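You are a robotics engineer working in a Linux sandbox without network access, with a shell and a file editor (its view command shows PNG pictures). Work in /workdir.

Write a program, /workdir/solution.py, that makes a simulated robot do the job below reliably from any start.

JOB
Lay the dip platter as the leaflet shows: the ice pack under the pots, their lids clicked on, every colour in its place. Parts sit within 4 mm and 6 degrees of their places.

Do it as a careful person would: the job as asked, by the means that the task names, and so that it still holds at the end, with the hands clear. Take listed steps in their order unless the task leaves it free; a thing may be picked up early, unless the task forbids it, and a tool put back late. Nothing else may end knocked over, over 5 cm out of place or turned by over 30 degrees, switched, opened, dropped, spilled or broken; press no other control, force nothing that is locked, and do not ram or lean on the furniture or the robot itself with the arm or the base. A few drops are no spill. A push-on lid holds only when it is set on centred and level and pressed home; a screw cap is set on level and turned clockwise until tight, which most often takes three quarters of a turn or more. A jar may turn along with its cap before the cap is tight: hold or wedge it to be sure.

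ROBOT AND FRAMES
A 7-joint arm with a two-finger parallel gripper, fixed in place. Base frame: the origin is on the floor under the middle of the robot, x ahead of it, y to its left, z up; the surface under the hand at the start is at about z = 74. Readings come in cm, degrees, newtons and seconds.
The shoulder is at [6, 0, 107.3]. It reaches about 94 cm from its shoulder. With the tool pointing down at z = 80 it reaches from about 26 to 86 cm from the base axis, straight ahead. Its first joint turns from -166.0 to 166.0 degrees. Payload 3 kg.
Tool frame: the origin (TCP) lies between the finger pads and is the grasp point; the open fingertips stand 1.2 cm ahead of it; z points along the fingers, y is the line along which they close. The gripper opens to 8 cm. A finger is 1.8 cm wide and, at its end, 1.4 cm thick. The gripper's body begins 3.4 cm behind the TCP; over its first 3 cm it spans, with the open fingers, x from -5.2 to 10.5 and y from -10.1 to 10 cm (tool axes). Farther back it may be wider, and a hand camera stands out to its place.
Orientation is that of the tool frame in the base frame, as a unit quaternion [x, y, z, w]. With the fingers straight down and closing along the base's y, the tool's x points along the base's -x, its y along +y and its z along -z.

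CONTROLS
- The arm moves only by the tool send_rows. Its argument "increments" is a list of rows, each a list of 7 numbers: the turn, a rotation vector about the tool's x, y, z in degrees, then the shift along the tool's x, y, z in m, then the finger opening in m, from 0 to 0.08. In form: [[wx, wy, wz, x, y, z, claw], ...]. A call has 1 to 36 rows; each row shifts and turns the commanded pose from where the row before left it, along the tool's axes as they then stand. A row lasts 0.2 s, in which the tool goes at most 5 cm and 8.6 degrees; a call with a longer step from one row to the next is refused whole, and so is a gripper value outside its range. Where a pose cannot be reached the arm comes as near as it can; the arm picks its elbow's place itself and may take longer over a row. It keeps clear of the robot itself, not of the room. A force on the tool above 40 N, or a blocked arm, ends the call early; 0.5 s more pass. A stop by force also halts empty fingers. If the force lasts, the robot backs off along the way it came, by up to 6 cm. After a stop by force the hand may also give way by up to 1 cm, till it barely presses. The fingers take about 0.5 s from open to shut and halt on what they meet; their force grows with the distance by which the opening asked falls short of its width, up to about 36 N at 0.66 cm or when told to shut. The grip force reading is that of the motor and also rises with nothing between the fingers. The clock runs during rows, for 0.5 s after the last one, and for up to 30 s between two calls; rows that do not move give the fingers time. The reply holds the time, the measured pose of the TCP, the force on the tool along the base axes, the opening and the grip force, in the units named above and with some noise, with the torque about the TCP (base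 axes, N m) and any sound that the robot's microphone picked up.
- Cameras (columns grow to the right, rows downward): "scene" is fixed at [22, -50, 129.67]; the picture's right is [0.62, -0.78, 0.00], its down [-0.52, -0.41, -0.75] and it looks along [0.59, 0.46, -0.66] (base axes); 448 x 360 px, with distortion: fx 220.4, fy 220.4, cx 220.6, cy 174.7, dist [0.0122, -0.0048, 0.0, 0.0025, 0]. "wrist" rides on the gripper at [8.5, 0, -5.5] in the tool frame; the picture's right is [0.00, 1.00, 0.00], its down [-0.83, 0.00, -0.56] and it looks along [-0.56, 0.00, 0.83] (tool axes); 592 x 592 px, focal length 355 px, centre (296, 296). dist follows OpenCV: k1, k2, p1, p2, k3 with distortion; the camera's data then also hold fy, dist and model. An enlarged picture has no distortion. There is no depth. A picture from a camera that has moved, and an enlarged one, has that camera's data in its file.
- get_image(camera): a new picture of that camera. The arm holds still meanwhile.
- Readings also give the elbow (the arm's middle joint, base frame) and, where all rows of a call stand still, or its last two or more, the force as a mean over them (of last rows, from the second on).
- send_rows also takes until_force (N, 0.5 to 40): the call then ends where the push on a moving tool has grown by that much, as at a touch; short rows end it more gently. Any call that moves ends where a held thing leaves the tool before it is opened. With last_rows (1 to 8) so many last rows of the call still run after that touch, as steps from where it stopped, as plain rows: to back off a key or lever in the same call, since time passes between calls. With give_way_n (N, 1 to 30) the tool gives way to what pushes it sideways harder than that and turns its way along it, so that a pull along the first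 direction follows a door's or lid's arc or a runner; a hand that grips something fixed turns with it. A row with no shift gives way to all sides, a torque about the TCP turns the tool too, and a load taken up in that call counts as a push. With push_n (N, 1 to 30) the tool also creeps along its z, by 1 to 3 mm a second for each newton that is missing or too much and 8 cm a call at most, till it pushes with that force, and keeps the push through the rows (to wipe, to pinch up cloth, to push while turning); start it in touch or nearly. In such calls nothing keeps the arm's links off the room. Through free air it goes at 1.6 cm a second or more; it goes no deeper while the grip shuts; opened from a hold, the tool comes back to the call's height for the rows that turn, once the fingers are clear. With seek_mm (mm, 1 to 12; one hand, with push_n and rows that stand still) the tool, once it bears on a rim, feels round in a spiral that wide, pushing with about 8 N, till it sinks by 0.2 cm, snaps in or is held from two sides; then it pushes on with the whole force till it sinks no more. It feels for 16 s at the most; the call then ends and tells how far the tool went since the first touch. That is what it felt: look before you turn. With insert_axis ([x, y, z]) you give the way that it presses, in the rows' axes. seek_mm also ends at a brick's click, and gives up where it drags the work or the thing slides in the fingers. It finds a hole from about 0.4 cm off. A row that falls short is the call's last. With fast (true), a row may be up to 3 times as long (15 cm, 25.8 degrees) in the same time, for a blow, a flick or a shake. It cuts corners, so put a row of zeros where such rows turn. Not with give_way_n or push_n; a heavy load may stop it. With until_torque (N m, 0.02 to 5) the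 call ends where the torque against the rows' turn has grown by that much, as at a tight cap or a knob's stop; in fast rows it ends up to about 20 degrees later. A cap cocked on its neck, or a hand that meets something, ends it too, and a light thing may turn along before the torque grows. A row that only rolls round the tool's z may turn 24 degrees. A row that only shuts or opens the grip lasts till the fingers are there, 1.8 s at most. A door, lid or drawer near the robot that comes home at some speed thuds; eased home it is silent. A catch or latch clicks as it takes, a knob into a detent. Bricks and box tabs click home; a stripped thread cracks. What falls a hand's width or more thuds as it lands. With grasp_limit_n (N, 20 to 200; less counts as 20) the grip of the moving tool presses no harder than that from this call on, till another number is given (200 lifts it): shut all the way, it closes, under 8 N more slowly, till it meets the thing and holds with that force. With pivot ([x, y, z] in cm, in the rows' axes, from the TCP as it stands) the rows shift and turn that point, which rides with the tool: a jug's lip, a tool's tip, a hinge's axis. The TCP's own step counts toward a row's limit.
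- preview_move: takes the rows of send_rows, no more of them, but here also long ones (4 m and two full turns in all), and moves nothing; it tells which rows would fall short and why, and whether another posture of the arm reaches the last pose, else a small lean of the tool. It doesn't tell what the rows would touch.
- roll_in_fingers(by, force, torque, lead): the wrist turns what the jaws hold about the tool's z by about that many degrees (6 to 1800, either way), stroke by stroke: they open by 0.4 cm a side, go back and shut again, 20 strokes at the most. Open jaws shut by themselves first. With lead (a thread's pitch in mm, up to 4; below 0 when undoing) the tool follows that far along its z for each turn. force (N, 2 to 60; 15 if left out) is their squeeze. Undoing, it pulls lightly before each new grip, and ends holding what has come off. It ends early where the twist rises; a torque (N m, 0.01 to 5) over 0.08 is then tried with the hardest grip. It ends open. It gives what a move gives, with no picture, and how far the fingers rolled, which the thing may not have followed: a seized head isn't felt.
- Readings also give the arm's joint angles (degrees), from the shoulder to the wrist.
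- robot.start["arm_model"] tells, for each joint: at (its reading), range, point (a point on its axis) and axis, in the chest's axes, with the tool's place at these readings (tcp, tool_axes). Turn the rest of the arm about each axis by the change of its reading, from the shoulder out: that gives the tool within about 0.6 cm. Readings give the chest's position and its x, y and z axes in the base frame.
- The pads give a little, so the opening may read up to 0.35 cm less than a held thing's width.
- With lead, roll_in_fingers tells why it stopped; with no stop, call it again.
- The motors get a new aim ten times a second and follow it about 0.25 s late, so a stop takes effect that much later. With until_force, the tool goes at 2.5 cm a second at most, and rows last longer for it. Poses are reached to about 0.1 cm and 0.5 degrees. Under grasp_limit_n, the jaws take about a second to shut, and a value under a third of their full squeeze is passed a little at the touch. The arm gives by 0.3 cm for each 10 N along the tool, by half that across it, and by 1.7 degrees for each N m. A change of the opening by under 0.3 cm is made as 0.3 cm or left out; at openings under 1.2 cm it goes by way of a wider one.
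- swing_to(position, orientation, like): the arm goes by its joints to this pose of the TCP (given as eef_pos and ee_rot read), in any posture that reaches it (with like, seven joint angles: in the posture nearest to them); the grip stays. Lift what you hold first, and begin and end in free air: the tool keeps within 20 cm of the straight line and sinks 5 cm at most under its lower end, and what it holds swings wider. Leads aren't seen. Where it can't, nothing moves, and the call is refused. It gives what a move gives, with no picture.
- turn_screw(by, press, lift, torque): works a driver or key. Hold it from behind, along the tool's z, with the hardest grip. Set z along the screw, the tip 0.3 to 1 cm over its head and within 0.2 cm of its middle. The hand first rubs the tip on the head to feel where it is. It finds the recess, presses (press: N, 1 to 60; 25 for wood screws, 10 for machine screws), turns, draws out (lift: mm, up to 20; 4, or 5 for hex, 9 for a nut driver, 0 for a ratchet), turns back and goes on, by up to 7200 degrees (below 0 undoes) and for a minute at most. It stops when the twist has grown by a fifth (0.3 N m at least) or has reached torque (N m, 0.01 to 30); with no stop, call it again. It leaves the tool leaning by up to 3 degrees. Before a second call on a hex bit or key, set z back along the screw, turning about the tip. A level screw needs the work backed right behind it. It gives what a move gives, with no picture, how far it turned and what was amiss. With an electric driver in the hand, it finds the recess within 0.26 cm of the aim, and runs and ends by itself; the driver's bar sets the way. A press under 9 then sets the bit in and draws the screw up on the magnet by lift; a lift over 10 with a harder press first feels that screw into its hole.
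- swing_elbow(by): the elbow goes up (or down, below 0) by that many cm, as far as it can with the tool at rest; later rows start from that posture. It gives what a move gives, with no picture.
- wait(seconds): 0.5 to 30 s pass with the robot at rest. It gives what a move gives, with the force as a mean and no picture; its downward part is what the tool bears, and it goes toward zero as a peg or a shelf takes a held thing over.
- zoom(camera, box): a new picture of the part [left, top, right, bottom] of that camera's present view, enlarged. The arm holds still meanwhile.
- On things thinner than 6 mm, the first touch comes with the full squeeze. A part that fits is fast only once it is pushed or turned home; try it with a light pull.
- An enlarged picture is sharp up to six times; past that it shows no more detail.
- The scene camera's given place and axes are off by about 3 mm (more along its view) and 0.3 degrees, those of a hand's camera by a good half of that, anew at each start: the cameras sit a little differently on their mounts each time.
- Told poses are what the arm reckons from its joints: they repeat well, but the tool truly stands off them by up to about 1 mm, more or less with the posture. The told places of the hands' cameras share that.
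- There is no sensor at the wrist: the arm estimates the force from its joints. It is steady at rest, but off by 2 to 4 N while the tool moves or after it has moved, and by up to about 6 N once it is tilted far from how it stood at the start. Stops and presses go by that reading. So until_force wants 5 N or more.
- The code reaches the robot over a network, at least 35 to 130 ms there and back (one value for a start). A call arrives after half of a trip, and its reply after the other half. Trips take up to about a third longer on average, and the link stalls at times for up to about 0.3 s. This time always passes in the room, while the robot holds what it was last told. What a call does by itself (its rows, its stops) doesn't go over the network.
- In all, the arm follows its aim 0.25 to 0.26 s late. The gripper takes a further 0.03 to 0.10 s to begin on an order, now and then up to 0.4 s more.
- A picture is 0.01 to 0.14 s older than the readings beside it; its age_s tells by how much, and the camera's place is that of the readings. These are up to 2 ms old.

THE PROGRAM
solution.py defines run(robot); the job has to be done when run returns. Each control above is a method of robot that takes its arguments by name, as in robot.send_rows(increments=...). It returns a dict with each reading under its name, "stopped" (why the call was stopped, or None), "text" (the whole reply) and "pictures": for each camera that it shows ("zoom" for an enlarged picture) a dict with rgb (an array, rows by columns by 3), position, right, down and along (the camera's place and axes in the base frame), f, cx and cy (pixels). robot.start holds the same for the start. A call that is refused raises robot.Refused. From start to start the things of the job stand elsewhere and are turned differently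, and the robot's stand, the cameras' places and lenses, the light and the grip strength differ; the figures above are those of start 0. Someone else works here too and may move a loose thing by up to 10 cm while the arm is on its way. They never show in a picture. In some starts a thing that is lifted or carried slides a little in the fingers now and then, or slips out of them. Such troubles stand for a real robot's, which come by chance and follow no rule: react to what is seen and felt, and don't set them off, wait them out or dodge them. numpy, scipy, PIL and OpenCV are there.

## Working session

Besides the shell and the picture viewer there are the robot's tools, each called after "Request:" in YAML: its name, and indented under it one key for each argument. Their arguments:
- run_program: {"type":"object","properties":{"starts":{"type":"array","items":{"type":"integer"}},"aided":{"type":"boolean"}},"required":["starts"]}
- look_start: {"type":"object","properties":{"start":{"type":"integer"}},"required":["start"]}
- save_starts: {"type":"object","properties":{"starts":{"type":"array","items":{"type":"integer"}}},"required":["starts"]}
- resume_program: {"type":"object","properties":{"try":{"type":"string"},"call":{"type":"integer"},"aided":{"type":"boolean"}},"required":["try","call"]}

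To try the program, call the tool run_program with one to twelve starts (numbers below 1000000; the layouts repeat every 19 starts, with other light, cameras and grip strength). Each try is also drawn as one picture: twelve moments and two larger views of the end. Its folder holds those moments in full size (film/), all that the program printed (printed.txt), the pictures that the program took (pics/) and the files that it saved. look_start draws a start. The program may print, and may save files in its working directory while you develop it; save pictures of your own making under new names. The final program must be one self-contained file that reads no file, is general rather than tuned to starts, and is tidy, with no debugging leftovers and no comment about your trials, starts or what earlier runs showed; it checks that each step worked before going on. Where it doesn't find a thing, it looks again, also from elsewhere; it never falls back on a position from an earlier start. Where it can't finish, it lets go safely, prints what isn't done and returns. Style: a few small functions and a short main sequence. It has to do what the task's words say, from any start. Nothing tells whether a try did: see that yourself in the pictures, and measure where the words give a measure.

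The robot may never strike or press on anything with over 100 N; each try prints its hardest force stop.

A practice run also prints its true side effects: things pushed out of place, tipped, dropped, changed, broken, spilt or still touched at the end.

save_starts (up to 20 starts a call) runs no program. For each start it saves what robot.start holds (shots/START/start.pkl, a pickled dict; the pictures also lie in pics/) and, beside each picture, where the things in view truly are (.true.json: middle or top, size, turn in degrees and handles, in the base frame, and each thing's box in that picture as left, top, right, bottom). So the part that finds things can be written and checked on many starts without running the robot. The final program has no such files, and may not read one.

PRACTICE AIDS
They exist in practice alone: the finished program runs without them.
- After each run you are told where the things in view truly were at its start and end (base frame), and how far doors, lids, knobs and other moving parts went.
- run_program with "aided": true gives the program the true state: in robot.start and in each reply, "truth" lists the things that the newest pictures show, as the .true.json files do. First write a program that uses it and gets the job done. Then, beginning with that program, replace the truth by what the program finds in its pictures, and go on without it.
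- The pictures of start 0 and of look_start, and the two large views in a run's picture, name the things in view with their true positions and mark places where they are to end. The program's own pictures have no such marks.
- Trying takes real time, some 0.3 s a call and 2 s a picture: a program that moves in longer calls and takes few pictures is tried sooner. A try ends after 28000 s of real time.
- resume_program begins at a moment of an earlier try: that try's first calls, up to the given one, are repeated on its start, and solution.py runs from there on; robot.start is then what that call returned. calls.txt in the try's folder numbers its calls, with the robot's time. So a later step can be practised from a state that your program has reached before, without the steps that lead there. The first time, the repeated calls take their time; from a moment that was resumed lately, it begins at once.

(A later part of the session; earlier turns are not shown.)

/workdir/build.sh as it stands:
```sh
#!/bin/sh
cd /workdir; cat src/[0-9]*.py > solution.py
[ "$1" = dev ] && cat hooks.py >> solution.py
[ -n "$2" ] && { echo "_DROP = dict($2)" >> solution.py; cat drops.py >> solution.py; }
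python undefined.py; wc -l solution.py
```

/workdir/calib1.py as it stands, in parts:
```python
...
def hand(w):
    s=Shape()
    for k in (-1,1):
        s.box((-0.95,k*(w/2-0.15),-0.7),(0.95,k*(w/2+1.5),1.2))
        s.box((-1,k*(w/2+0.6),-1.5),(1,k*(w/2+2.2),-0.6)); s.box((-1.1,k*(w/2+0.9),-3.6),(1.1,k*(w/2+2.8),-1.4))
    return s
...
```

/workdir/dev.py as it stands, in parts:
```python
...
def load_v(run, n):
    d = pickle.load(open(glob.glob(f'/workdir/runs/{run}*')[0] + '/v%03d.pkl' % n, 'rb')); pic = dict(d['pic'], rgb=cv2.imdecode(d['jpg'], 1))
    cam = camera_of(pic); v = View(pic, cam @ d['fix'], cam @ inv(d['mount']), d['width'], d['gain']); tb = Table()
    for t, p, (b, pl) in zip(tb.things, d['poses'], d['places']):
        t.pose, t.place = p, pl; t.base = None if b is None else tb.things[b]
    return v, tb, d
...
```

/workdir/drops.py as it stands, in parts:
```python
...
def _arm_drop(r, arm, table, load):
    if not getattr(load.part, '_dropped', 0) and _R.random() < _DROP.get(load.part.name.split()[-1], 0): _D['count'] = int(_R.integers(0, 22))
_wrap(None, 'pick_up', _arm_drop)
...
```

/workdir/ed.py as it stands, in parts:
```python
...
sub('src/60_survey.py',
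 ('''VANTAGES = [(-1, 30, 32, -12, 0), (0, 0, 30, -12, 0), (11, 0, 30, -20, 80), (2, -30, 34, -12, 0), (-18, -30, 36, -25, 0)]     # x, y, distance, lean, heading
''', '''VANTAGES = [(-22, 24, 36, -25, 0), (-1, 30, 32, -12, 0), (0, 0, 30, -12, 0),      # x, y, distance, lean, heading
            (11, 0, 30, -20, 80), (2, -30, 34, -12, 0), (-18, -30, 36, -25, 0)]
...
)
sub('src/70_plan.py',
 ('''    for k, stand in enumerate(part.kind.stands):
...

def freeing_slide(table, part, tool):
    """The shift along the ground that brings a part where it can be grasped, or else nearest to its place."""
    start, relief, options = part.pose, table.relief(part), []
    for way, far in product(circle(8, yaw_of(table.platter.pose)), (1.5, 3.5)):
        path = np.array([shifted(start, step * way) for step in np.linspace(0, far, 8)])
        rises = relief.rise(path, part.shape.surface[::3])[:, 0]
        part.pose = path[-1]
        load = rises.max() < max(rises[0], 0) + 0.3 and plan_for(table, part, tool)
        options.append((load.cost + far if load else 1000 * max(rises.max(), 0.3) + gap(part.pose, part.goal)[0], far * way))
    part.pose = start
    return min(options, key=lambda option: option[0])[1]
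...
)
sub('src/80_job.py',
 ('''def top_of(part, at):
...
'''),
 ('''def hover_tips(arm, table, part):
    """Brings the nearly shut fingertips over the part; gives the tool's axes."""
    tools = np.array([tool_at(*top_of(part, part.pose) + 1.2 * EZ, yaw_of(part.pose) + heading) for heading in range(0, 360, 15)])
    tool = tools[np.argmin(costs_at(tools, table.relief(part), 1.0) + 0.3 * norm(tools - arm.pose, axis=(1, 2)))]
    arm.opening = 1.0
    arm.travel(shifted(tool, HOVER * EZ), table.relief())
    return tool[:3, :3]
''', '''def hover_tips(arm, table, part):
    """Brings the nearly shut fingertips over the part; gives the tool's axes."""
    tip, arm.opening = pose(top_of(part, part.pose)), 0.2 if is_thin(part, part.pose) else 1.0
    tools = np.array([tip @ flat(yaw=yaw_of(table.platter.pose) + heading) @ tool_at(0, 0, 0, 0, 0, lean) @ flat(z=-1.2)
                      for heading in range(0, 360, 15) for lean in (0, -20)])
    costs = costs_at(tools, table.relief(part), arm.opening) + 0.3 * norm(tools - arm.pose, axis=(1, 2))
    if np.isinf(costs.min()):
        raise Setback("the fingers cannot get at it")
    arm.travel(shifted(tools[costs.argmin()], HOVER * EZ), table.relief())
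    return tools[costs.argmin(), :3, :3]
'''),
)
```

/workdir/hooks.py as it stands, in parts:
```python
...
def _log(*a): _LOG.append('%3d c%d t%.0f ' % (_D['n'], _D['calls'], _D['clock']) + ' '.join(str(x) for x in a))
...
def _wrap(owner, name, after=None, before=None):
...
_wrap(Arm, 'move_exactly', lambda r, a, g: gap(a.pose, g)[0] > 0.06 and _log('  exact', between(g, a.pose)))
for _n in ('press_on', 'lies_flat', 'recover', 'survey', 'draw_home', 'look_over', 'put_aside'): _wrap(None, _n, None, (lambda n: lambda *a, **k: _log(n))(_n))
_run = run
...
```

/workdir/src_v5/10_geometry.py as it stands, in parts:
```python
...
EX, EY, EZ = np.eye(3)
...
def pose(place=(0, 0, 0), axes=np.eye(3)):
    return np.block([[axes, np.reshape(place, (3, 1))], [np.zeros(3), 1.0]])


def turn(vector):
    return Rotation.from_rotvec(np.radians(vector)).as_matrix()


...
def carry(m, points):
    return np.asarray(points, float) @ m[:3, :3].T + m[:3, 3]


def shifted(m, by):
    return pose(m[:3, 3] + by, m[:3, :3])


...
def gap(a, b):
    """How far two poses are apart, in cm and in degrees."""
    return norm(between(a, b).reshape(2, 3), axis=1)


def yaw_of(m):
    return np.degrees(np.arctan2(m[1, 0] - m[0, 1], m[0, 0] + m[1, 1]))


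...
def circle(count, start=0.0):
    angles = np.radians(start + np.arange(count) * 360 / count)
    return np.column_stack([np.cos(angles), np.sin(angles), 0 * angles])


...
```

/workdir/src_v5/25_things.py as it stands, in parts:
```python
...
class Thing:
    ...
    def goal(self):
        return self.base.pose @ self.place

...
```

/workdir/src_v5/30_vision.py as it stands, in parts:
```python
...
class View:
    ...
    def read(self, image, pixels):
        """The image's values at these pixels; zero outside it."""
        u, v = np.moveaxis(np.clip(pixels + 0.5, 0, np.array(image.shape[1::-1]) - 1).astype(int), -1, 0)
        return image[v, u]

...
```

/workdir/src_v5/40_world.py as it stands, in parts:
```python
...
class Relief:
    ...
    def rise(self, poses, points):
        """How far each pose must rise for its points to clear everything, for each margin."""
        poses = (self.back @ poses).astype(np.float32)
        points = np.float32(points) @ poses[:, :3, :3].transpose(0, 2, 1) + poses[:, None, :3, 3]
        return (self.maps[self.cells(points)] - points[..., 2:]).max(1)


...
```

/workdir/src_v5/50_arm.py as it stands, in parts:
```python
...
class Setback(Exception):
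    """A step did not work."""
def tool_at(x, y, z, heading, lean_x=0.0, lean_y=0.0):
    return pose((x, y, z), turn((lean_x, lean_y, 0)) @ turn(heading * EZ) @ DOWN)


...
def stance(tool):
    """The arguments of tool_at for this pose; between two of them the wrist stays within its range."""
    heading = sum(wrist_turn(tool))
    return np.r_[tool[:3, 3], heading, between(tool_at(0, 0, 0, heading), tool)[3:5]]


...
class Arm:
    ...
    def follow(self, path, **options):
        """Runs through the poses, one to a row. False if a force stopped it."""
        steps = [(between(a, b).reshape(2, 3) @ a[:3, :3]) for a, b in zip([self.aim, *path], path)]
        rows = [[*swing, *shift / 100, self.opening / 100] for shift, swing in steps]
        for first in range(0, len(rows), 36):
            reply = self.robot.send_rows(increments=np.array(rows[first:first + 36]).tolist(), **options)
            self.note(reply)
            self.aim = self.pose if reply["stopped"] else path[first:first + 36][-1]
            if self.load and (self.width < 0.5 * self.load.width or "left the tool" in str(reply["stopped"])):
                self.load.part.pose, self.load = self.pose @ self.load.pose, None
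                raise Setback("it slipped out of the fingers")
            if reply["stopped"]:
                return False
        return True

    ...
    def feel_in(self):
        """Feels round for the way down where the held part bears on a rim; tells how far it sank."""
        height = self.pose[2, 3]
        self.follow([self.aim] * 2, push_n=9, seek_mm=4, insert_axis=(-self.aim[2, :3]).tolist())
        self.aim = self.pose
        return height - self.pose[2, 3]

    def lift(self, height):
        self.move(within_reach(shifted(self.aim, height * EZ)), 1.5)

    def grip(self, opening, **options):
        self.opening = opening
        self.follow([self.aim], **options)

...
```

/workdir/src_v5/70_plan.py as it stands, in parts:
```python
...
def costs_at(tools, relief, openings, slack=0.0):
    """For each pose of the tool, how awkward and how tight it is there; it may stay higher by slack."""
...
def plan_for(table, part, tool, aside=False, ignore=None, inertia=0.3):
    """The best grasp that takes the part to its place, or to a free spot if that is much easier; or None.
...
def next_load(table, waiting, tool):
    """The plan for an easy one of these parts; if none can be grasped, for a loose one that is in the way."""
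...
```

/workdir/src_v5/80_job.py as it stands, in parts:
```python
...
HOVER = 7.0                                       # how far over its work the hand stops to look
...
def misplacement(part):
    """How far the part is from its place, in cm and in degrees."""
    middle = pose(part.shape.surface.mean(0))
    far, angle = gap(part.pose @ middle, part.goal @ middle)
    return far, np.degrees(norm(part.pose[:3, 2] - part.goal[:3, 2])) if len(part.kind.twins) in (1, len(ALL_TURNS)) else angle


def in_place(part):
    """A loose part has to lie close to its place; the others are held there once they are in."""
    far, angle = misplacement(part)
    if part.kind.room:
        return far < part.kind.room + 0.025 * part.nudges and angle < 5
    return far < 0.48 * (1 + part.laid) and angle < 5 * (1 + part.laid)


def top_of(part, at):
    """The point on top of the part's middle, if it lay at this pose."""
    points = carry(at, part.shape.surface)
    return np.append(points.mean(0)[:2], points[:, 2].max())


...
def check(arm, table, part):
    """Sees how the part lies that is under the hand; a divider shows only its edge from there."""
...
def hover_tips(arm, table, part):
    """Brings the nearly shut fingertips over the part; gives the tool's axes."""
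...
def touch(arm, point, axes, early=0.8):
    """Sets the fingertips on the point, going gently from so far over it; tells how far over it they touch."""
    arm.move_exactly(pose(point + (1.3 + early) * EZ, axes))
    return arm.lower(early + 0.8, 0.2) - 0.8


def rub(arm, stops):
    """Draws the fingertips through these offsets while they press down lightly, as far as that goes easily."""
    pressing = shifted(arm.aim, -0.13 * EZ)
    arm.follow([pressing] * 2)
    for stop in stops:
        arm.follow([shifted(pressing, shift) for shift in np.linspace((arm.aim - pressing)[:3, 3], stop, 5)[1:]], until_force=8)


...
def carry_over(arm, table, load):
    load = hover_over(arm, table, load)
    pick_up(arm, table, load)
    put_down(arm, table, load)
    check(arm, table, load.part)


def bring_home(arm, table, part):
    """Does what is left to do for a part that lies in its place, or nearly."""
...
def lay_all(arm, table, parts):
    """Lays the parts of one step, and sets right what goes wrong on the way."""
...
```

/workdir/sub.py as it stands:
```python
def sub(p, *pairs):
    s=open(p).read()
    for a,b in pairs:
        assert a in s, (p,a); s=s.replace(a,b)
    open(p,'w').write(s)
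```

```bash
cd /workdir && python - <<'EOF'
s=open('ed.py').read()
i=s.index(" ('''def hover_tips(arm, table, part):")
s=s[:i]+''' (\'\'\'def hover_tips(arm, table, part):
    """Brings the nearly shut fingertips over the part; gives the tool's axes."""
    tools = np.array([tool_at(*top_of(part, part.pose) + 1.2 * EZ, yaw_of(part.pose) + heading) for heading in range(0, 360, 15)])
    tool = tools[np.argmin(costs_at(tools, table.relief(part), 1.0) + 0.3 * norm(tools - arm.pose, axis=(1, 2)))]
    arm.opening = 1.0
\'\'\', \'\'\'def hover_tips(arm, table, part, stroke=0):
    """Brings the nearly shut fingertips over the part; gives the tool's axes."""
    tool, _ = tips_on(part, table.relief(part), arm.pose, stroke)
    arm.opening = 1.0
\'\'\'),
 (\'\'\'        rub(arm, 0.6 * np.array([EX, -EX, EY, -EY]) @ pack.goal[:3, :3].T)\'\'\',
  \'\'\'        rub(arm, (pack.goal - pack.pose)[:3, 3] * (0.7, 0.7, 0) + 0.6 * np.array([EX, -EX, EY, -EY]) @ pack.goal[:3, :3].T)\'\'\'),
 (\'\'\'        check(arm, table, part)


# ---------------------------------------------------------------- the job\'\'\', \'\'\'        check(arm, table, part)


def dislodge(arm, table, part):
    """Draws a part that cannot be grasped where it lies some way along, with the fingertips on top of it."""
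    stroke = freeing_stroke(table, part, arm.pose)
    touch(arm, top_of(part, part.pose), hover_tips(arm, table, part, stroke), 1.5)
    rub(arm, [stroke])
    arm.lift(HOVER)
    part.pose = shifted(part.pose, stroke)
    raise Setback("no grasp was free, so it was drawn aside")


# ---------------------------------------------------------------- the job\'\'\'),
 (\'\'\'    arm.grip(min(arm.width + 0.4, 8.0))
    arm.lift(HOVER)
    arm.opening = 8.0
\'\'\', \'\'\'    arm.grip(min(arm.width + 0.4, 8.0))
    with suppress(Setback):
        arm.lift(HOVER)
\'\'\'),
 (\'\'\'            if misplacement(part)[0] < 1.6 if part.kind.drop else in_place(part) and not part.pressed:
                bring_home(arm, table, part)
            else:
                load = next_load(table, waiting, arm.pose)
                part = load.part
                carry_over(arm, table, load)
\'\'\', \'\'\'            if misplacement(part)[0] < 0.6 * part.kind.drop or in_place(part) and not part.pressed:
                bring_home(arm, table, part)
            elif load := next_load(table, waiting, arm.pose):
                part = load.part
                carry_over(arm, table, load)
            else:
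                dislodge(arm, table, part)
\'\'\'),
)
'''
a=s.index('def freeing_slide'); b=s.index("'''),",a)
s=s[:a]+'''def tips_on(part, relief, tool, stroke):
    """The best pose for the nearly shut fingertips on top of the part and all along the stroke, and its drawback."""
    tip = top_of(part, part.pose) + 1.2 * EZ
    tools = np.array([[tool_at(*at, yaw_of(part.pose) + heading) for heading in range(0, 360, 15)] for at in (tip, tip + stroke)])
    costs = costs_at(tools, relief, 1.0).mean(0) + 0.3 * norm(tools[0] - tool, axis=(1, 2))
    return tools[0, costs.argmin()], costs.min()


def freeing_stroke(table, part, tool):
    """The way to slide a part to where it can be grasped, or else nearest to its place."""
    start, relief, options = part.pose, table.relief(part), []
    for stroke in np.vstack([far * circle(8, yaw_of(table.platter.pose)) for far in (1.5, 3.5)]):
        path = np.array([shifted(start, share * stroke) for share in np.linspace(0, 1, 8)])
        rises = relief.rise(path, part.shape.surface[::3])[:, 0]
        if rises[-1] < max(rises[0], 0) + 0.3 and np.isfinite(tips_on(part, relief, tool, stroke)[1]):
            part.pose = path[-1]
            load = plan_for(table, part, tool)
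            options.append((load.cost + norm(stroke) if load else 1000 + gap(part.pose, part.goal)[0], stroke))
            part.pose = start
    if not options:
        raise Setback("the fingers cannot get at it")
    return min(options, key=lambda option: option[0])[1]
'''.replace('''        path = np.array([shifted(start, share * stroke) for share in np.linspace(0, 1, 8)])
        rises = relief.rise(path, part.shape.surface[::3])[:, 0]
        if rises[-1] <''','''        path = np.array([shifted(start, share * stroke) for share in np.linspace(0, 1, 8)])
        rises = relief.rise(path, part.shape.surface[::3])[:, 0]
        if rises.max() <''')+s[b:]
s=s.replace("(-22, 24, 36, -25, 0), (-1","(-24, 24, 36, -25, 0), (-1").replace("(2, -30, 34, -12, 0), (-18, -30, 36, -25, 0)]\n'''),","(2, -30, 34, -12, 0), (-21, -28, 36, -25, 0)]\n'''),")
open('ed.py','w').write(s)
EOF
python ed.py && ./build.sh && grep -n -A1 "^VANTAGES" src/60_survey.py
cat > t_stuck.py <<'EOF'
import sys; sys.argv.append('x'); exec(open('t_lost.py').read())
def state(run,n):
    v,tb,d=load_v(run,n)
    for t in tb.things:
        if t.base: t.base.fitting.append(t); t.laid=bool(in_place(t))
    return v,tb
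def show(tb,th,tool):
    t0=time.time(); l=plan_for(tb,th,tool); S=tb.boards.pose
    print(th.name,carry(inv(S),top_of(th,th.pose)),None if l is None else (round(l.cost,1),'PARK' if l.spot is not None else 'home',stance(l.grasp)[3:].round(),inv(l.pose)[:3,3],l.opening),'%.1fs'%(time.time()-t0),flush=True)
    if l is None:
        try: print('   stroke',freeing_stroke(tb,th,tool)@S[:3,:3],'%.1fs'%(time.time()-t0))
        except Setback as e: print('   ',e)
if len(sys.argv)==2:
  for run,n,k in [('023_start45',19,3),('023_start52',209,11),('023_start52',300,20),('022_start65',83,15)]:
    v,tb=state(run,n); th=tb.things[k]; th.laid=False
    if th.kind.rolls:
        at=th.pose; middle=pose(th.shape.surface.mean(0)); th.pose=at @ middle @ pose(axes=turn(-np.degrees(np.arctan2(at[2, 1], at[2, 2])) * EX)) @ inv(middle)
    show(tb,th,v.hand.pose)
EOF
OMP_NUM_THREADS=1 python t_stuck.py
```

```text
undefined set()
unused {'run', '__init__'}
1559 solution.py
5:VANTAGES = [(-24, 24, 36, -25, 0), (-1, 30, 32, -12, 0), (0, 0, 30, -12, 0),      # x, y, distance, lean, heading
6-            (11, 0, 30, -20, 80), (2, -30, 34, -12, 0), (-21, -28, 36, -25, 0)]
ice pack [4.36 4.2  5.17] None 0.4s
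   stroke [ 1.5 -0.  -0. ] 1.2s
spoon [ 7.04 -5.92  7.56] (np.float64(104.3), 'PARK', array([  3., -19.,  -6.]), array([-0.99,  0.21,  0.48]), np.float64(1.88)) 3.6s
radish bundle [-6.66 -9.96  5.29] (np.float64(29.8), 'home', array([-3.,  0.,  8.]), array([-0.08,  0.  ,  4.09]), np.float64(3.3)) 1.7s
divider [-9.31 23.81  2.26] (np.float64(89.2), 'PARK', array([252.,  44., -10.]), array([1.17, 2.93, 1.78]), np.float64(3.8)) 2.6s
```

```bash
cd /workdir && python - <<'EOF'
exec(open('sub.py').read())
sub('src/70_plan.py',('for far in (1.5, 3.5)]','for far in (0.7, 1.8, 3.5)]'))
sub('hooks.py',("for _n in ('press_on',","_wrap(None, 'freeing_stroke', lambda r, t, p, *a: _log('STROKE', p.name, r @ t.boards.pose[:3, :3]))\nfor _n in ('press_on',"))
EOF
sed -n '/^ 1[5-9] /p' runs/023_start45/log.txt | cut -c1-170 | head -12
cat > ex1.py <<'EOF'
def experiment(arm, table):
    table.parts['ice'][0].laid = False
    lay_all(arm, table, table.parts['ice'])
    print('done', misplacement(table.parts['ice'][0]))
EOF
python mk_resume.py 023_start45 19 ex1.py; grep -n "get_image" runs/023_start45/calls.txt | sed -n 17,20p
```

```text
 16 c72 t141 search ice pack True [0.66, 0.67, 0.66, 0.67, 0.66, 0.66, 0.49, 0.7] [4.38 4.41 3.07] ERR [ 0.   -0.01  0.07] yaw -0.7 tilt 12/12
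 18 c80 t163 confirm ice pack True [0.78, 0.82] [4.34 4.38 3.1 ] ERR [ 0.01 -0.05  0.1 ] yaw -0.4 tilt 12/12 
 18 c80 t163 confirm platter True [0.77, 0.76, 0.77] [-0.06 -0.01  0.  ] ERR [-0.01  0.05  0.02] yaw -0.0 tilt 0/0 
 18 c80 t163 confirm leaflet True [0.66, 0.68] [13.79  0.07  0.19]  
 18 c80 t163 confirm pot holder True [0.83, 0.83, 0.31] [ 7.35 30.46  1.89] ERR [0.   0.01 0.11] yaw -0.1 tilt 1/0 
 18 c80 t163 confirm green pot True [0.66, 0.64, 0.69, 0.6] [  7.8  -28.06   0.8 ] ERR [ 0.04 -0.01  0.02] yaw -2.5 tilt 0/0 
 18 c80 t163 confirm blue pot True [0.63, 0.6, 0.61, 0.54] [  9.89 -21.14   0.8 ] ERR [0.04 0.01 0.02] yaw -11.1 tilt 0/0 
 18 c80 t163 confirm red pot True [0.65, 0.6, 0.63, 0.64] [ 10.9  -35.95   0.49] ERR [ 0.24 -0.1  -0.29] yaw -81.3 tilt 0/0 
 18 c80 t163 confirm lid True [0.89, 0.88, 0.87] [ -0.59 -28.08   0.8 ]  
 18 c80 t163 confirm lid True [0.76, 0.76, 0.73] [ -0.56 -20.58   0.79]  
 18 c80 t163 confirm lid True [0.87, 0.87, 0.86] [ -0.6  -35.52   0.8 ]  
 18 c80 t163 confirm spoon True [0.76, 0.76, 0.71, 0.71, 0.71] [  0.43 -42.03   0.8 ] ERR [-0.03  0.02  0.02] yaw -0.0 tilt 0/0 
76:76 156.9 s get_image
80:80 163.0 s get_image
87:87 178.9 s get_image
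91:91 184.5 s get_image
```

Request:
resume_program:
  try: "023_start45"
  call: 87
  aided: true

```text
start 45: the program ran to its end; ended at 1024 s after 466 calls; force stops 1, the hardest at 40 N; side effects: none; picture: runs/024_start45/film.png
truly, at the start (base frame, cm): bamboo platter middle [68.1, 15.5, 76.4], turned -90.0 degrees; ice pack middle [66.7, 46.0, 75.7], turned -90.0 degrees; pot holder middle [75.5, 46.0, 77.2], turned -90.0 degrees; blue dip pot middle [78.0, -5.6, 77.4], turned 99.0 degrees; green dip pot middle [75.9, -12.5, 77.4], turned -90.0 degrees; red dip pot middle [78.8, -20.3, 77.4], turned -10.0 degrees; dip spoon middle [76.1, -26.5, 80.4], turned -90.0 degrees; dip spoon middle [68.6, -26.5, 80.4], turned -90.0 degrees; white divider middle [60.5, 52.5, 76.2], turned -90.0 degrees; white divider middle [60.5, 39.5, 76.2], turned -90.0 degrees; white divider middle [56.5, 52.5, 76.2], turned -90.0 degrees; white divider middle [56.5, 39.5, 76.2], turned -90.0 degrees; carrot bundle middle [58.7, -15.0, 76.5], turned -90.0 degrees; cucumber bundle middle [43.9, -16.0, 75.7], turned -130.0 degrees; red pepper bundle middle [58.7, -9.5, 76.5], turned -90.0 degrees; white radish bundle middle [58.7, -4.0, 76.5], turned -90.0 degrees
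truly, at the end (base frame, cm): bamboo platter middle [68.1, 15.5, 76.4], turned -90.0 degrees; ice pack middle [73.2, 15.2, 75.7], turned -90.0 degrees; pot holder middle [75.5, 46.0, 77.2], turned -90.0 degrees; blue dip pot middle [78.0, -5.6, 77.4], turned 99.0 degrees; green dip pot middle [75.9, -12.5, 77.4], turned -90.0 degrees; red dip pot middle [78.8, -20.3, 77.4], turned -10.0 degrees; dip spoon middle [76.1, -26.5, 80.4], turned -90.0 degrees; dip spoon middle [68.6, -26.5, 80.4], turned -90.0 degrees; white divider middle [60.5, 52.5, 76.2], turned -90.0 degrees; white divider middle [60.5, 39.5, 76.2], turned -90.0 degrees; white divider middle [56.5, 52.5, 76.2], turned -90.0 degrees; white divider middle [56.5, 39.5, 76.2], turned -90.0 degrees; carrot bundle middle [58.7, -15.0, 76.5], turned -90.0 degrees; cucumber bundle middle [43.9, -16.0, 75.7], turned -130.0 degrees; red pepper bundle middle [58.7, -9.5, 76.5], turned -90.0 degrees; white radish bundle middle [58.7, -4.0, 76.5], turned -90.0 degrees
ice pack: no grasp was free, so it was drawn aside
ice pack: no grasp was free, so it was drawn aside
ice pack: no grasp was free, so it was drawn aside
ice pack: no grasp was free, so it was drawn aside
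ice pack: no grasp was free, so it was drawn aside
ice pack: no grasp was free, so it was drawn aside
ice pack: no grasp was free, so it was drawn aside
ice pack: no grasp was free, so it was drawn aside
ice pack: no grasp was free, so it was drawn aside
done (np.float64(0.33828321906982517), np.float64(0.05284697069387079))
pics 79 calls 466 real 741
```

```bash
cd /workdir && grep -E "STROKE|rub|lower|send_rows|confirm ice|lies_flat|CHECK" runs/024_start45/log.txt | cut -c1-190
```

```text
  0 c1 t180 STROKE ice pack [ 0.49 -0.49 -0.  ]
  0 c7 t196     send_rows stopped in row 10: the force on the tool changed b None F [-1.0, -0.9, 1.4] w 0.96 [4.37 4.26 6.47]
  0 c7 t196   lower (2.3, 0.2) left 0.79 F [-1.  -0.9  1.4]
  0 c9 t199   rub [ 0.49 -0.5   0.  ] [4.87 3.83 6.38] [-4.4  1.3  2.8]
  8 c45 t254 confirm ice pack True [0.8, 0.8] [4.77 4.06 3.05] ERR [0.   0.03 0.03] yaw 0.3 tilt 12/11 
  8 c45 t254 STROKE ice pack [ 0.  -3.5 -0. ]
  8 c50 t276     send_rows stopped in row 12: the force on the tool changed b None F [-0.5, -1.2, 1.6] w 1.02 [4.79 3.83 6.45]
  8 c50 t276   lower (2.3, 0.2) left 0.84 F [-0.5 -1.2  1.6]
  8 c52 t279   rub [-0.  -3.5  0. ] [4.67 0.33 6.24] [-0.7  0.5 -0.3]
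 16 c88 t339 confirm ice pack True [0.76, 0.78] [4.77 3.81 3.01] ERR [-0.   -0.01  0.11] yaw 0.2 tilt 12/11 
 16 c88 t339 STROKE ice pack [ 0.  -3.5 -0. ]
 16 c92 t360     send_rows stopped in row 11: the force on the tool changed b None F [-0.3, -0.4, 1.5] w 0.9 [4.79 3.63 6.4 ]
 16 c92 t360   lower (2.3, 0.2) left 0.83 F [-0.3 -0.4  1.5]
 16 c94 t362   rub [ 0.  -3.5  0. ] [4.75 0.06 6.28] [-1.3 -1.1 -1.4]
 24 c130 t423 confirm ice pack True [0.79, 0.79] [4.79 3.84 3.02] ERR [0.01 0.02 0.1 ] yaw 0.1 tilt 12/11 
 24 c130 t423 STROKE ice pack [ 0.49 -0.49 -0.  ]
 24 c136 t446     send_rows stopped in row 10: the force on the tool changed b None F [-0.9, -1.9, 0.7] w 0.93 [4.78 3.77 6.44]
 24 c136 t446   lower (2.3, 0.2) left 0.79 F [-0.9 -1.9  0.7]
 24 c138 t448   rub [ 0.49 -0.5   0.  ] [5.25 3.32 6.35] [-3.6  0.8  2.7]
 32 c174 t504 confirm ice pack True [0.74, 0.77] [4.99 3.77 3.01] ERR [ 0.   -0.05  0.1 ] yaw 0.3 tilt 12/11 
 32 c174 t504 STROKE ice pack [-0.  -3.5 -0. ]
 32 c180 t526     send_rows stopped in row 11: the force on the tool changed b None F [-0.6, -1.0, 2.1] w 0.99 [4.91 3.63 6.43]
 32 c180 t526   lower (2.3, 0.2) left 0.83 F [-0.6 -1.   2.1]
 32 c182 t529   rub [-0.  -3.5  0. ] [4.9  0.08 6.31] [-0.5  0.3 -0.2]
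 40 c218 t590 confirm ice pack True [0.79, 0.8] [5.   3.78 3.  ] ERR [ 0.01 -0.05  0.08] yaw 0.2 tilt 12/11 
 40 c218 t590 STROKE ice pack [ 0.5  -0.49 -0.  ]
 40 c224 t612     send_rows stopped in row 11: the force on the tool changed b None F [-1.4, -2.3, 1.6] w 0.96 [4.95 3.69 6.41]
 40 c224 t612   lower (2.3, 0.2) left 0.85 F [-1.4 -2.3  1.6]
 40 c226 t614   rub [ 0.5  -0.49  0.  ] [5.45 3.2  6.33] [-2.   1.6  2.4]
 48 c262 t670 confirm ice pack True [0.78, 0.8] [5.41 3.42 2.94] ERR [ 0.01 -0.    0.03] yaw 0.0 tilt 11/11 
 48 c262 t670 STROKE ice pack [ 0.  -1.8 -0. ]
 48 c268 t690     send_rows stopped in row 10: the force on the tool changed b None F [-1.0, -0.9, 3.0] w 0.99 [5.41 3.26 6.38]
 48 c268 t690   lower (2.3, 0.2) left 0.86 F [-1.  -0.9  3. ]
 48 c270 t692   rub [ 0.  -1.8  0. ] [5.45 1.44 6.17] [-1.   0.2  0.5]
 56 c306 t748 confirm ice pack True [0.77, 0.79] [5.39 2.56 2.91] ERR [ 0.01 -0.06  0.09] yaw -0.4 tilt 11/11 
 56 c306 t748 STROKE ice pack [ 0.  -1.8 -0. ]
 56 c312 t769     send_rows stopped in row 10: the force on the tool changed b None F [-0.2, -1.2, 1.5] w 1.02 [5.44 2.39 6.26]
 56 c312 t769   lower (2.3, 0.2) left 0.82 F [-0.2 -1.2  1.5]
 56 c314 t771   rub [ 0.  -1.8  0. ] [5.38 0.57 6.14] [-0.1  0.6 -0.4]
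 64 c350 t832 confirm ice pack True [0.74, 0.76] [5.26 2.19 2.65] ERR [ 0.01 -0.02  0.14] yaw 0.1 tilt 10/9 off 2.75 9.7
 64 c350 t832 STROKE ice pack [ 0.  -1.8 -0. ]
 64 c356 t852     send_rows stopped in row 11: the force on the tool changed b None F [0.4, -2.3, -0.1] w 1.02 [5.33 2.06 5.95]
 64 c356 t852   lower (2.3, 0.2) left 0.71 F [ 0.4 -2.3 -0.1]
 64 c358 t854   rub [-0.  -1.8  0. ] [5.28 0.26 5.77] [-0.2 -1.4  0.1]
 72 c394 t910 confirm ice pack True [0.61, 0.63] [5.46 1.01 2.22] ERR [ 0.19  0.16 -0.18] yaw -1.9 tilt 6/9 off 1.77 6.9
 72 c394 t910 lies_flat
 72 c400 t928     send_rows stopped in row 7: the force on the tool changed by None F [0.2, -2.1, 0.5] w 0.93 [5.04 0.07 5.68]
 72 c400 t928   lower (3.3, 0.2) left 2.64 F [ 0.2 -2.1  0.5]
 72 c405 t935   rub [-0.37 -1.31 -0.  ] [ 4.59 -1.25  5.53] [-0.4  1.6 -0.2]
 73 c408 t939 confirm ice pack False [0.28] [5.46 1.01 2.22] ERR [0.29 0.76 1.42] yaw -2.9 tilt 6/0 off 1.75 6.9
 73 c408 t939 confirm ice pack True [0.56, 0.55, 0.49, 0.49] [5.21 1.93 0.81] ERR [0.06 1.77 0.02] yaw -0.0 tilt 0/0 off 1.94 0.0
 73 c408 t939 CHECK ice pack off 1.96 0.1
 73 c408 t939 lies_flat
 73 c414 t949     send_rows stopped in row 16: the force on the tool changed b None F [0.1, -1.2, 0.7] w 0.93 [4.98 0.03 3.87]
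 73 c414 t949   lower (3.3, 0.2) left 0.84 F [ 0.1 -1.2  0.7]
 74 c419 t955 confirm ice pack True [0.52, 0.52, 0.52, 0.51] [5.19 2.06 0.8 ] ERR [0.04 1.9  0.01] yaw -0.0 tilt 0/0 off 2.09 0.1
 74 c419 t955 CHECK ice pack off 2.10 0.1
 74 c423 t962     send_rows stopped in row 8: the force on the tool changed by None F [-0.3, -1.6, 1.1] w 0.93 [5.22 2.53 3.84]
 74 c423 t962   lower (1.6, 0.2) left 0.78 F [-0.3 -1.6  1.1]
 74 c425 t965   rub [-0.25 -2.15  0.  ] [4.99 0.49 3.83] [0.4 2.5 1.8]
 75 c428 t968 confirm ice pack True [0.47, 0.47, 0.47, 0.47] [5.18 1.09 0.8 ] ERR [0.12 1.43 0.01] yaw -0.0 tilt 0/0 off 1.14 0.1
 75 c428 t968 CHECK ice pack off 1.14 0.2
 75 c428 t968 lies_flat
 75 c432 t977     send_rows stopped in row 16: the force on the tool changed b None F [-1.0, -1.7, 0.7] w 0.93 [ 4.96 -0.04  3.85]
 75 c432 t977   lower (3.3, 0.2) left 0.74 F [-1.  -1.7  0.7]
 76 c437 t982 confirm ice pack True [0.56, 0.56, 0.56, 0.56] [5.18 0.62 0.8 ] ERR [0.13 0.97 0.01] yaw -0.1 tilt 0/0 off 0.70 0.1
 76 c437 t982 CHECK ice pack off 0.68 0.1
 76 c441 t989     send_rows stopped in row 7: the force on the tool changed by None F [-0.8, -1.4, 1.9] w 0.93 [5.24 0.81 3.84]
 76 c441 t989   lower (1.6, 0.2) left 0.74 F [-0.8 -1.4  1.9]
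 76 c443 t992   rub [-0.25 -0.7   0.  ] [4.94 0.2  3.86] [-0.5  3.4  3. ]
 77 c446 t995 confirm ice pack True [0.87, 0.79, 0.81, 0.82] [ 5.19 -0.3   0.81] ERR [0.14 0.04 0.02] yaw -0.1 tilt 0/0 off 0.37 0.1
 77 c446 t995 CHECK ice pack off 0.34 0.1
 77 c446 t995 lies_flat
 77 c452 t1006     send_rows stopped in row 17: the force on the tool changed b None F [-0.9, -1.0, 1.0] w 0.93 [ 5.02 -0.04  3.86]
 77 c452 t1006   lower (3.3, 0.2) left 0.70 F [-0.9 -1.   1. ]
 78 c457 t1011 confirm ice pack True [0.81, 0.8, 0.82, 0.79] [ 5.2  -0.32  0.8 ] ERR [0.14 0.03 0.01] yaw -0.1 tilt 0/0 off 0.36 0.1
 78 c457 t1011 CHECK ice pack off 0.35 0.1
 78 c461 t1018     send_rows stopped in row 7: the force on the tool changed by None F [-0.7, -1.2, 2.1] w 0.93 [ 5.2  -0.42  3.86]
 78 c461 t1018   lower (1.6, 0.2) left 0.77 F [-0.7 -1.2  2.1]
 78 c463 t1021     send_rows stopped in row 4: the force on the tool passed its None F [-0.8, -1.8, 0.6] w 0.93 [ 5.12 -0.28  3.83]
 78 c463 t1021   rub [-0.27  0.32  0.  ] [ 5.12 -0.28  3.83] [-0.8 -1.8  0.6]
 79 c466 t1024 confirm ice pack True [0.83, 0.8, 0.82, 0.84] [ 5.17 -0.3   0.81] ERR [0.12 0.04 0.02] yaw -0.1 tilt 0/0 off 0.33 0.1
 79 c466 t1024 CHECK ice pack off 0.34 0.1
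```

```bash
cd /workdir && python - <<'EOF'
exec(open('sub.py').read())
sub('src/80_job.py',
('''    rub(arm, [stroke])
    arm.lift(HOVER)
    part.pose = shifted(part.pose, stroke)
''','''    arm.follow([shifted(arm.aim, share * stroke) for share in np.linspace(0, 1, 20)], push_n=8)
    arm.lift(HOVER)
    part.pose = shifted(part.pose, stroke)
'''),
('''    arm.lift(HOVER)
    return flat_down
''','''    arm.lift(HOVER)
    pack.pose = pack.goal
    return flat_down
'''))
sub('src/50_arm.py',
('''            self.aim = self.pose if reply["stopped"] else path''','''            self.aim = self.pose if reply["stopped"] or "push_n" in options else path'''),
('''.tolist())
        self.aim = self.pose
        return height''','''.tolist())
        return height'''))
EOF
python mk_resume.py 023_start45 19 ex1.py; grep -n -E "^46[0-4] " runs/024_start45/calls.txt | head; tail -8 runs/024_start45/calls.txt
```

```text
460:460 877.7 s wait
461:461 877.8 s get_image
462:462 879.0 s send_rows
463:463 883.2 s send_rows
464:464 884.3 s wait
546 1015.1 s send_rows
547 1016.1 s send_rows
548 1018.2 s send_rows
549 1019.2 s send_rows
550 1020.7 s send_rows
551 1023.1 s send_rows
552 1024.2 s wait
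553 1024.3 s get_image
```

Request:
resume_program:
  try: "023_start45"
  call: 87
  aided: true

```text
start 45: the program ran to its end; ended at 462 s after 151 calls; force stops 0; side effects: none; picture: runs/025_start45/film.png
truly, at the start (base frame, cm): bamboo platter middle [68.1, 15.5, 76.4], turned -90.0 degrees; ice pack middle [66.7, 46.0, 75.7], turned -90.0 degrees; pot holder middle [75.5, 46.0, 77.2], turned -90.0 degrees; blue dip pot middle [78.0, -5.6, 77.4], turned 99.0 degrees; green dip pot middle [75.9, -12.5, 77.4], turned -90.0 degrees; red dip pot middle [78.8, -20.3, 77.4], turned -10.0 degrees; dip spoon middle [76.1, -26.5, 80.4], turned -90.0 degrees; dip spoon middle [68.6, -26.5, 80.4], turned -90.0 degrees; white divider middle [60.5, 52.5, 76.2], turned -90.0 degrees; white divider middle [60.5, 39.5, 76.2], turned -90.0 degrees; white divider middle [56.5, 52.5, 76.2], turned -90.0 degrees; white divider middle [56.5, 39.5, 76.2], turned -90.0 degrees; carrot bundle middle [58.7, -15.0, 76.5], turned -90.0 degrees; cucumber bundle middle [43.9, -16.0, 75.7], turned -130.0 degrees; red pepper bundle middle [58.7, -9.5, 76.5], turned -90.0 degrees; white radish bundle middle [58.7, -4.0, 76.5], turned -90.0 degrees
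truly, at the end (base frame, cm): bamboo platter middle [68.1, 15.5, 76.4], turned -90.0 degrees; ice pack middle [73.3, 15.8, 75.7], turned -90.0 degrees; pot holder middle [75.5, 46.0, 77.2], turned -90.0 degrees; blue dip pot middle [78.0, -5.6, 77.4], turned 99.0 degrees; green dip pot middle [75.9, -12.5, 77.4], turned -90.0 degrees; red dip pot middle [78.8, -20.3, 77.4], turned -10.0 degrees; dip spoon middle [76.1, -26.5, 80.4], turned -90.0 degrees; dip spoon middle [68.6, -26.5, 80.4], turned -90.0 degrees; white divider middle [60.5, 52.5, 76.2], turned -90.0 degrees; white divider middle [60.5, 39.5, 76.2], turned -90.0 degrees; white divider middle [56.5, 52.5, 76.2], turned -90.0 degrees; white divider middle [56.5, 39.5, 76.2], turned -90.0 degrees; carrot bundle middle [58.7, -15.0, 76.5], turned -90.0 degrees; cucumber bundle middle [43.9, -16.0, 75.7], turned -130.0 degrees; red pepper bundle middle [58.7, -9.5, 76.5], turned -90.0 degrees; white radish bundle middle [58.7, -4.0, 76.5], turned -90.0 degrees
ice pack: no grasp was free, so it was drawn aside
ice pack: no grasp was free, so it was drawn aside
ice pack: no grasp was free, so it was drawn aside
done (np.float64(0.0), np.float64(0.0))
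pics 25 calls 151 real 222
```

```bash
cd /workdir && grep -E "STROKE|rub|lower|send_rows|confirm ice|confirm platter|lies_flat|CHECK" runs/025_start45/log.txt | cut -c1-190
```

```text
  0 c1 t180 STROKE ice pack [ 0.49 -0.49 -0.  ]
  0 c7 t196     send_rows stopped in row 10: the force on the tool changed b None F [-1.4, -1.2, 2.9] w 0.96 [4.44 4.23 6.47]
  0 c7 t196   lower (2.3, 0.2) left 0.91 F [-1.4 -1.2  2.9]
  8 c44 t256 confirm ice pack True [0.79, 0.8] [4.85 4.18 3.07] ERR [ 0.01 -0.03  0.06] yaw -0.4 tilt 12/11 
  8 c44 t256 confirm platter True [0.76, 0.76, 0.76] [-0.07 -0.02  0.02] ERR [-0.02  0.05  0.02] yaw 0.0 tilt 0/0 
  8 c44 t256 STROKE ice pack [ 0.5  -0.49 -0.  ]
  8 c50 t278     send_rows stopped in row 11: the force on the tool changed b None F [-0.1, -0.2, 1.1] w 1.02 [4.84 4.03 6.45]
  8 c50 t278   lower (2.3, 0.2) left 0.81 F [-0.1 -0.2  1.1]
 16 c87 t338 confirm ice pack True [0.79, 0.79] [5.32 3.94 3.02] ERR [ 0.03  0.03 -0.  ] yaw -0.0 tilt 12/11 
 16 c87 t338 confirm platter True [0.79, 0.79, 0.79] [-0.05 -0.02  0.01] ERR [-0.01  0.05  0.01] yaw 0.0 tilt 0/0 
 16 c87 t338 STROKE ice pack [ 0.  -3.5 -0. ]
 16 c93 t360     send_rows stopped in row 10: the force on the tool changed b None F [0.6, -0.4, 1.2] w 0.9 [5.32 3.71 6.44]
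 16 c93 t360   lower (2.3, 0.2) left 0.83 F [ 0.6 -0.4  1.2]
 24 c130 t420 confirm ice pack True [0.7, 0.74] [5.49 0.48 2.52] ERR [0.01 0.   0.1 ] yaw -0.4 tilt 9/8 off 1.81 8.9
 24 c130 t420 confirm platter True [0.79, 0.78, 0.78] [-0.02  0.    0.01] ERR [-0.01  0.06  0.  ] yaw 0.0 tilt 0/0 
 24 c130 t420 lies_flat
 24 c136 t439     send_rows stopped in row 6: the force on the tool changed by None F [-0.2, -2.2, 1.6] w 0.93 [4.94 0.07 5.72]
 24 c136 t439   lower (3.3, 0.2) left 2.59 F [-0.2 -2.2  1.6]
 24 c141 t446   rub [-0.35 -0.94 -0.  ] [ 4.62 -0.94  5.51] [-0.3  0.2  0.1]
 25 c144 t449 confirm ice pack True [0.72, 0.7, 0.73, 0.73] [5.3  0.34 0.81] ERR [0.11 0.1  0.  ] yaw 0.1 tilt 0/0 off 0.47 0.1
 25 c144 t449 CHECK ice pack off 0.49 0.3
 25 c144 t449 lies_flat
 25 c150 t460     send_rows stopped in row 16: the force on the tool changed b None F [-1.5, -0.1, 1.3] w 0.93 [ 4.94 -0.03  3.88]
 25 c150 t460   lower (3.3, 0.2) left 0.71 F [-1.5 -0.1  1.3]
```

```bash
cd /workdir && python - <<'EOF'
exec(open('sub.py').read())
sub('src/80_job.py',
('''    arm.lift(HOVER)
    pack.pose = pack.goal
    return flat_down
''','''        pack.pose = pack.goal
    arm.lift(HOVER)
    return flat_down
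'''))
sub('drops.py',("not getattr(load.part, '_dropped', 0) and","getattr(load.part, '_dropped', 0) < 1 + (load.part.name == 'spoon') and"))
EOF
./build.sh dev "spoon=1,divider=0.4,bundle=0.8"
```

```text
undefined set()
unused {'__init__', '__getattr__'}
1662 solution.py
```

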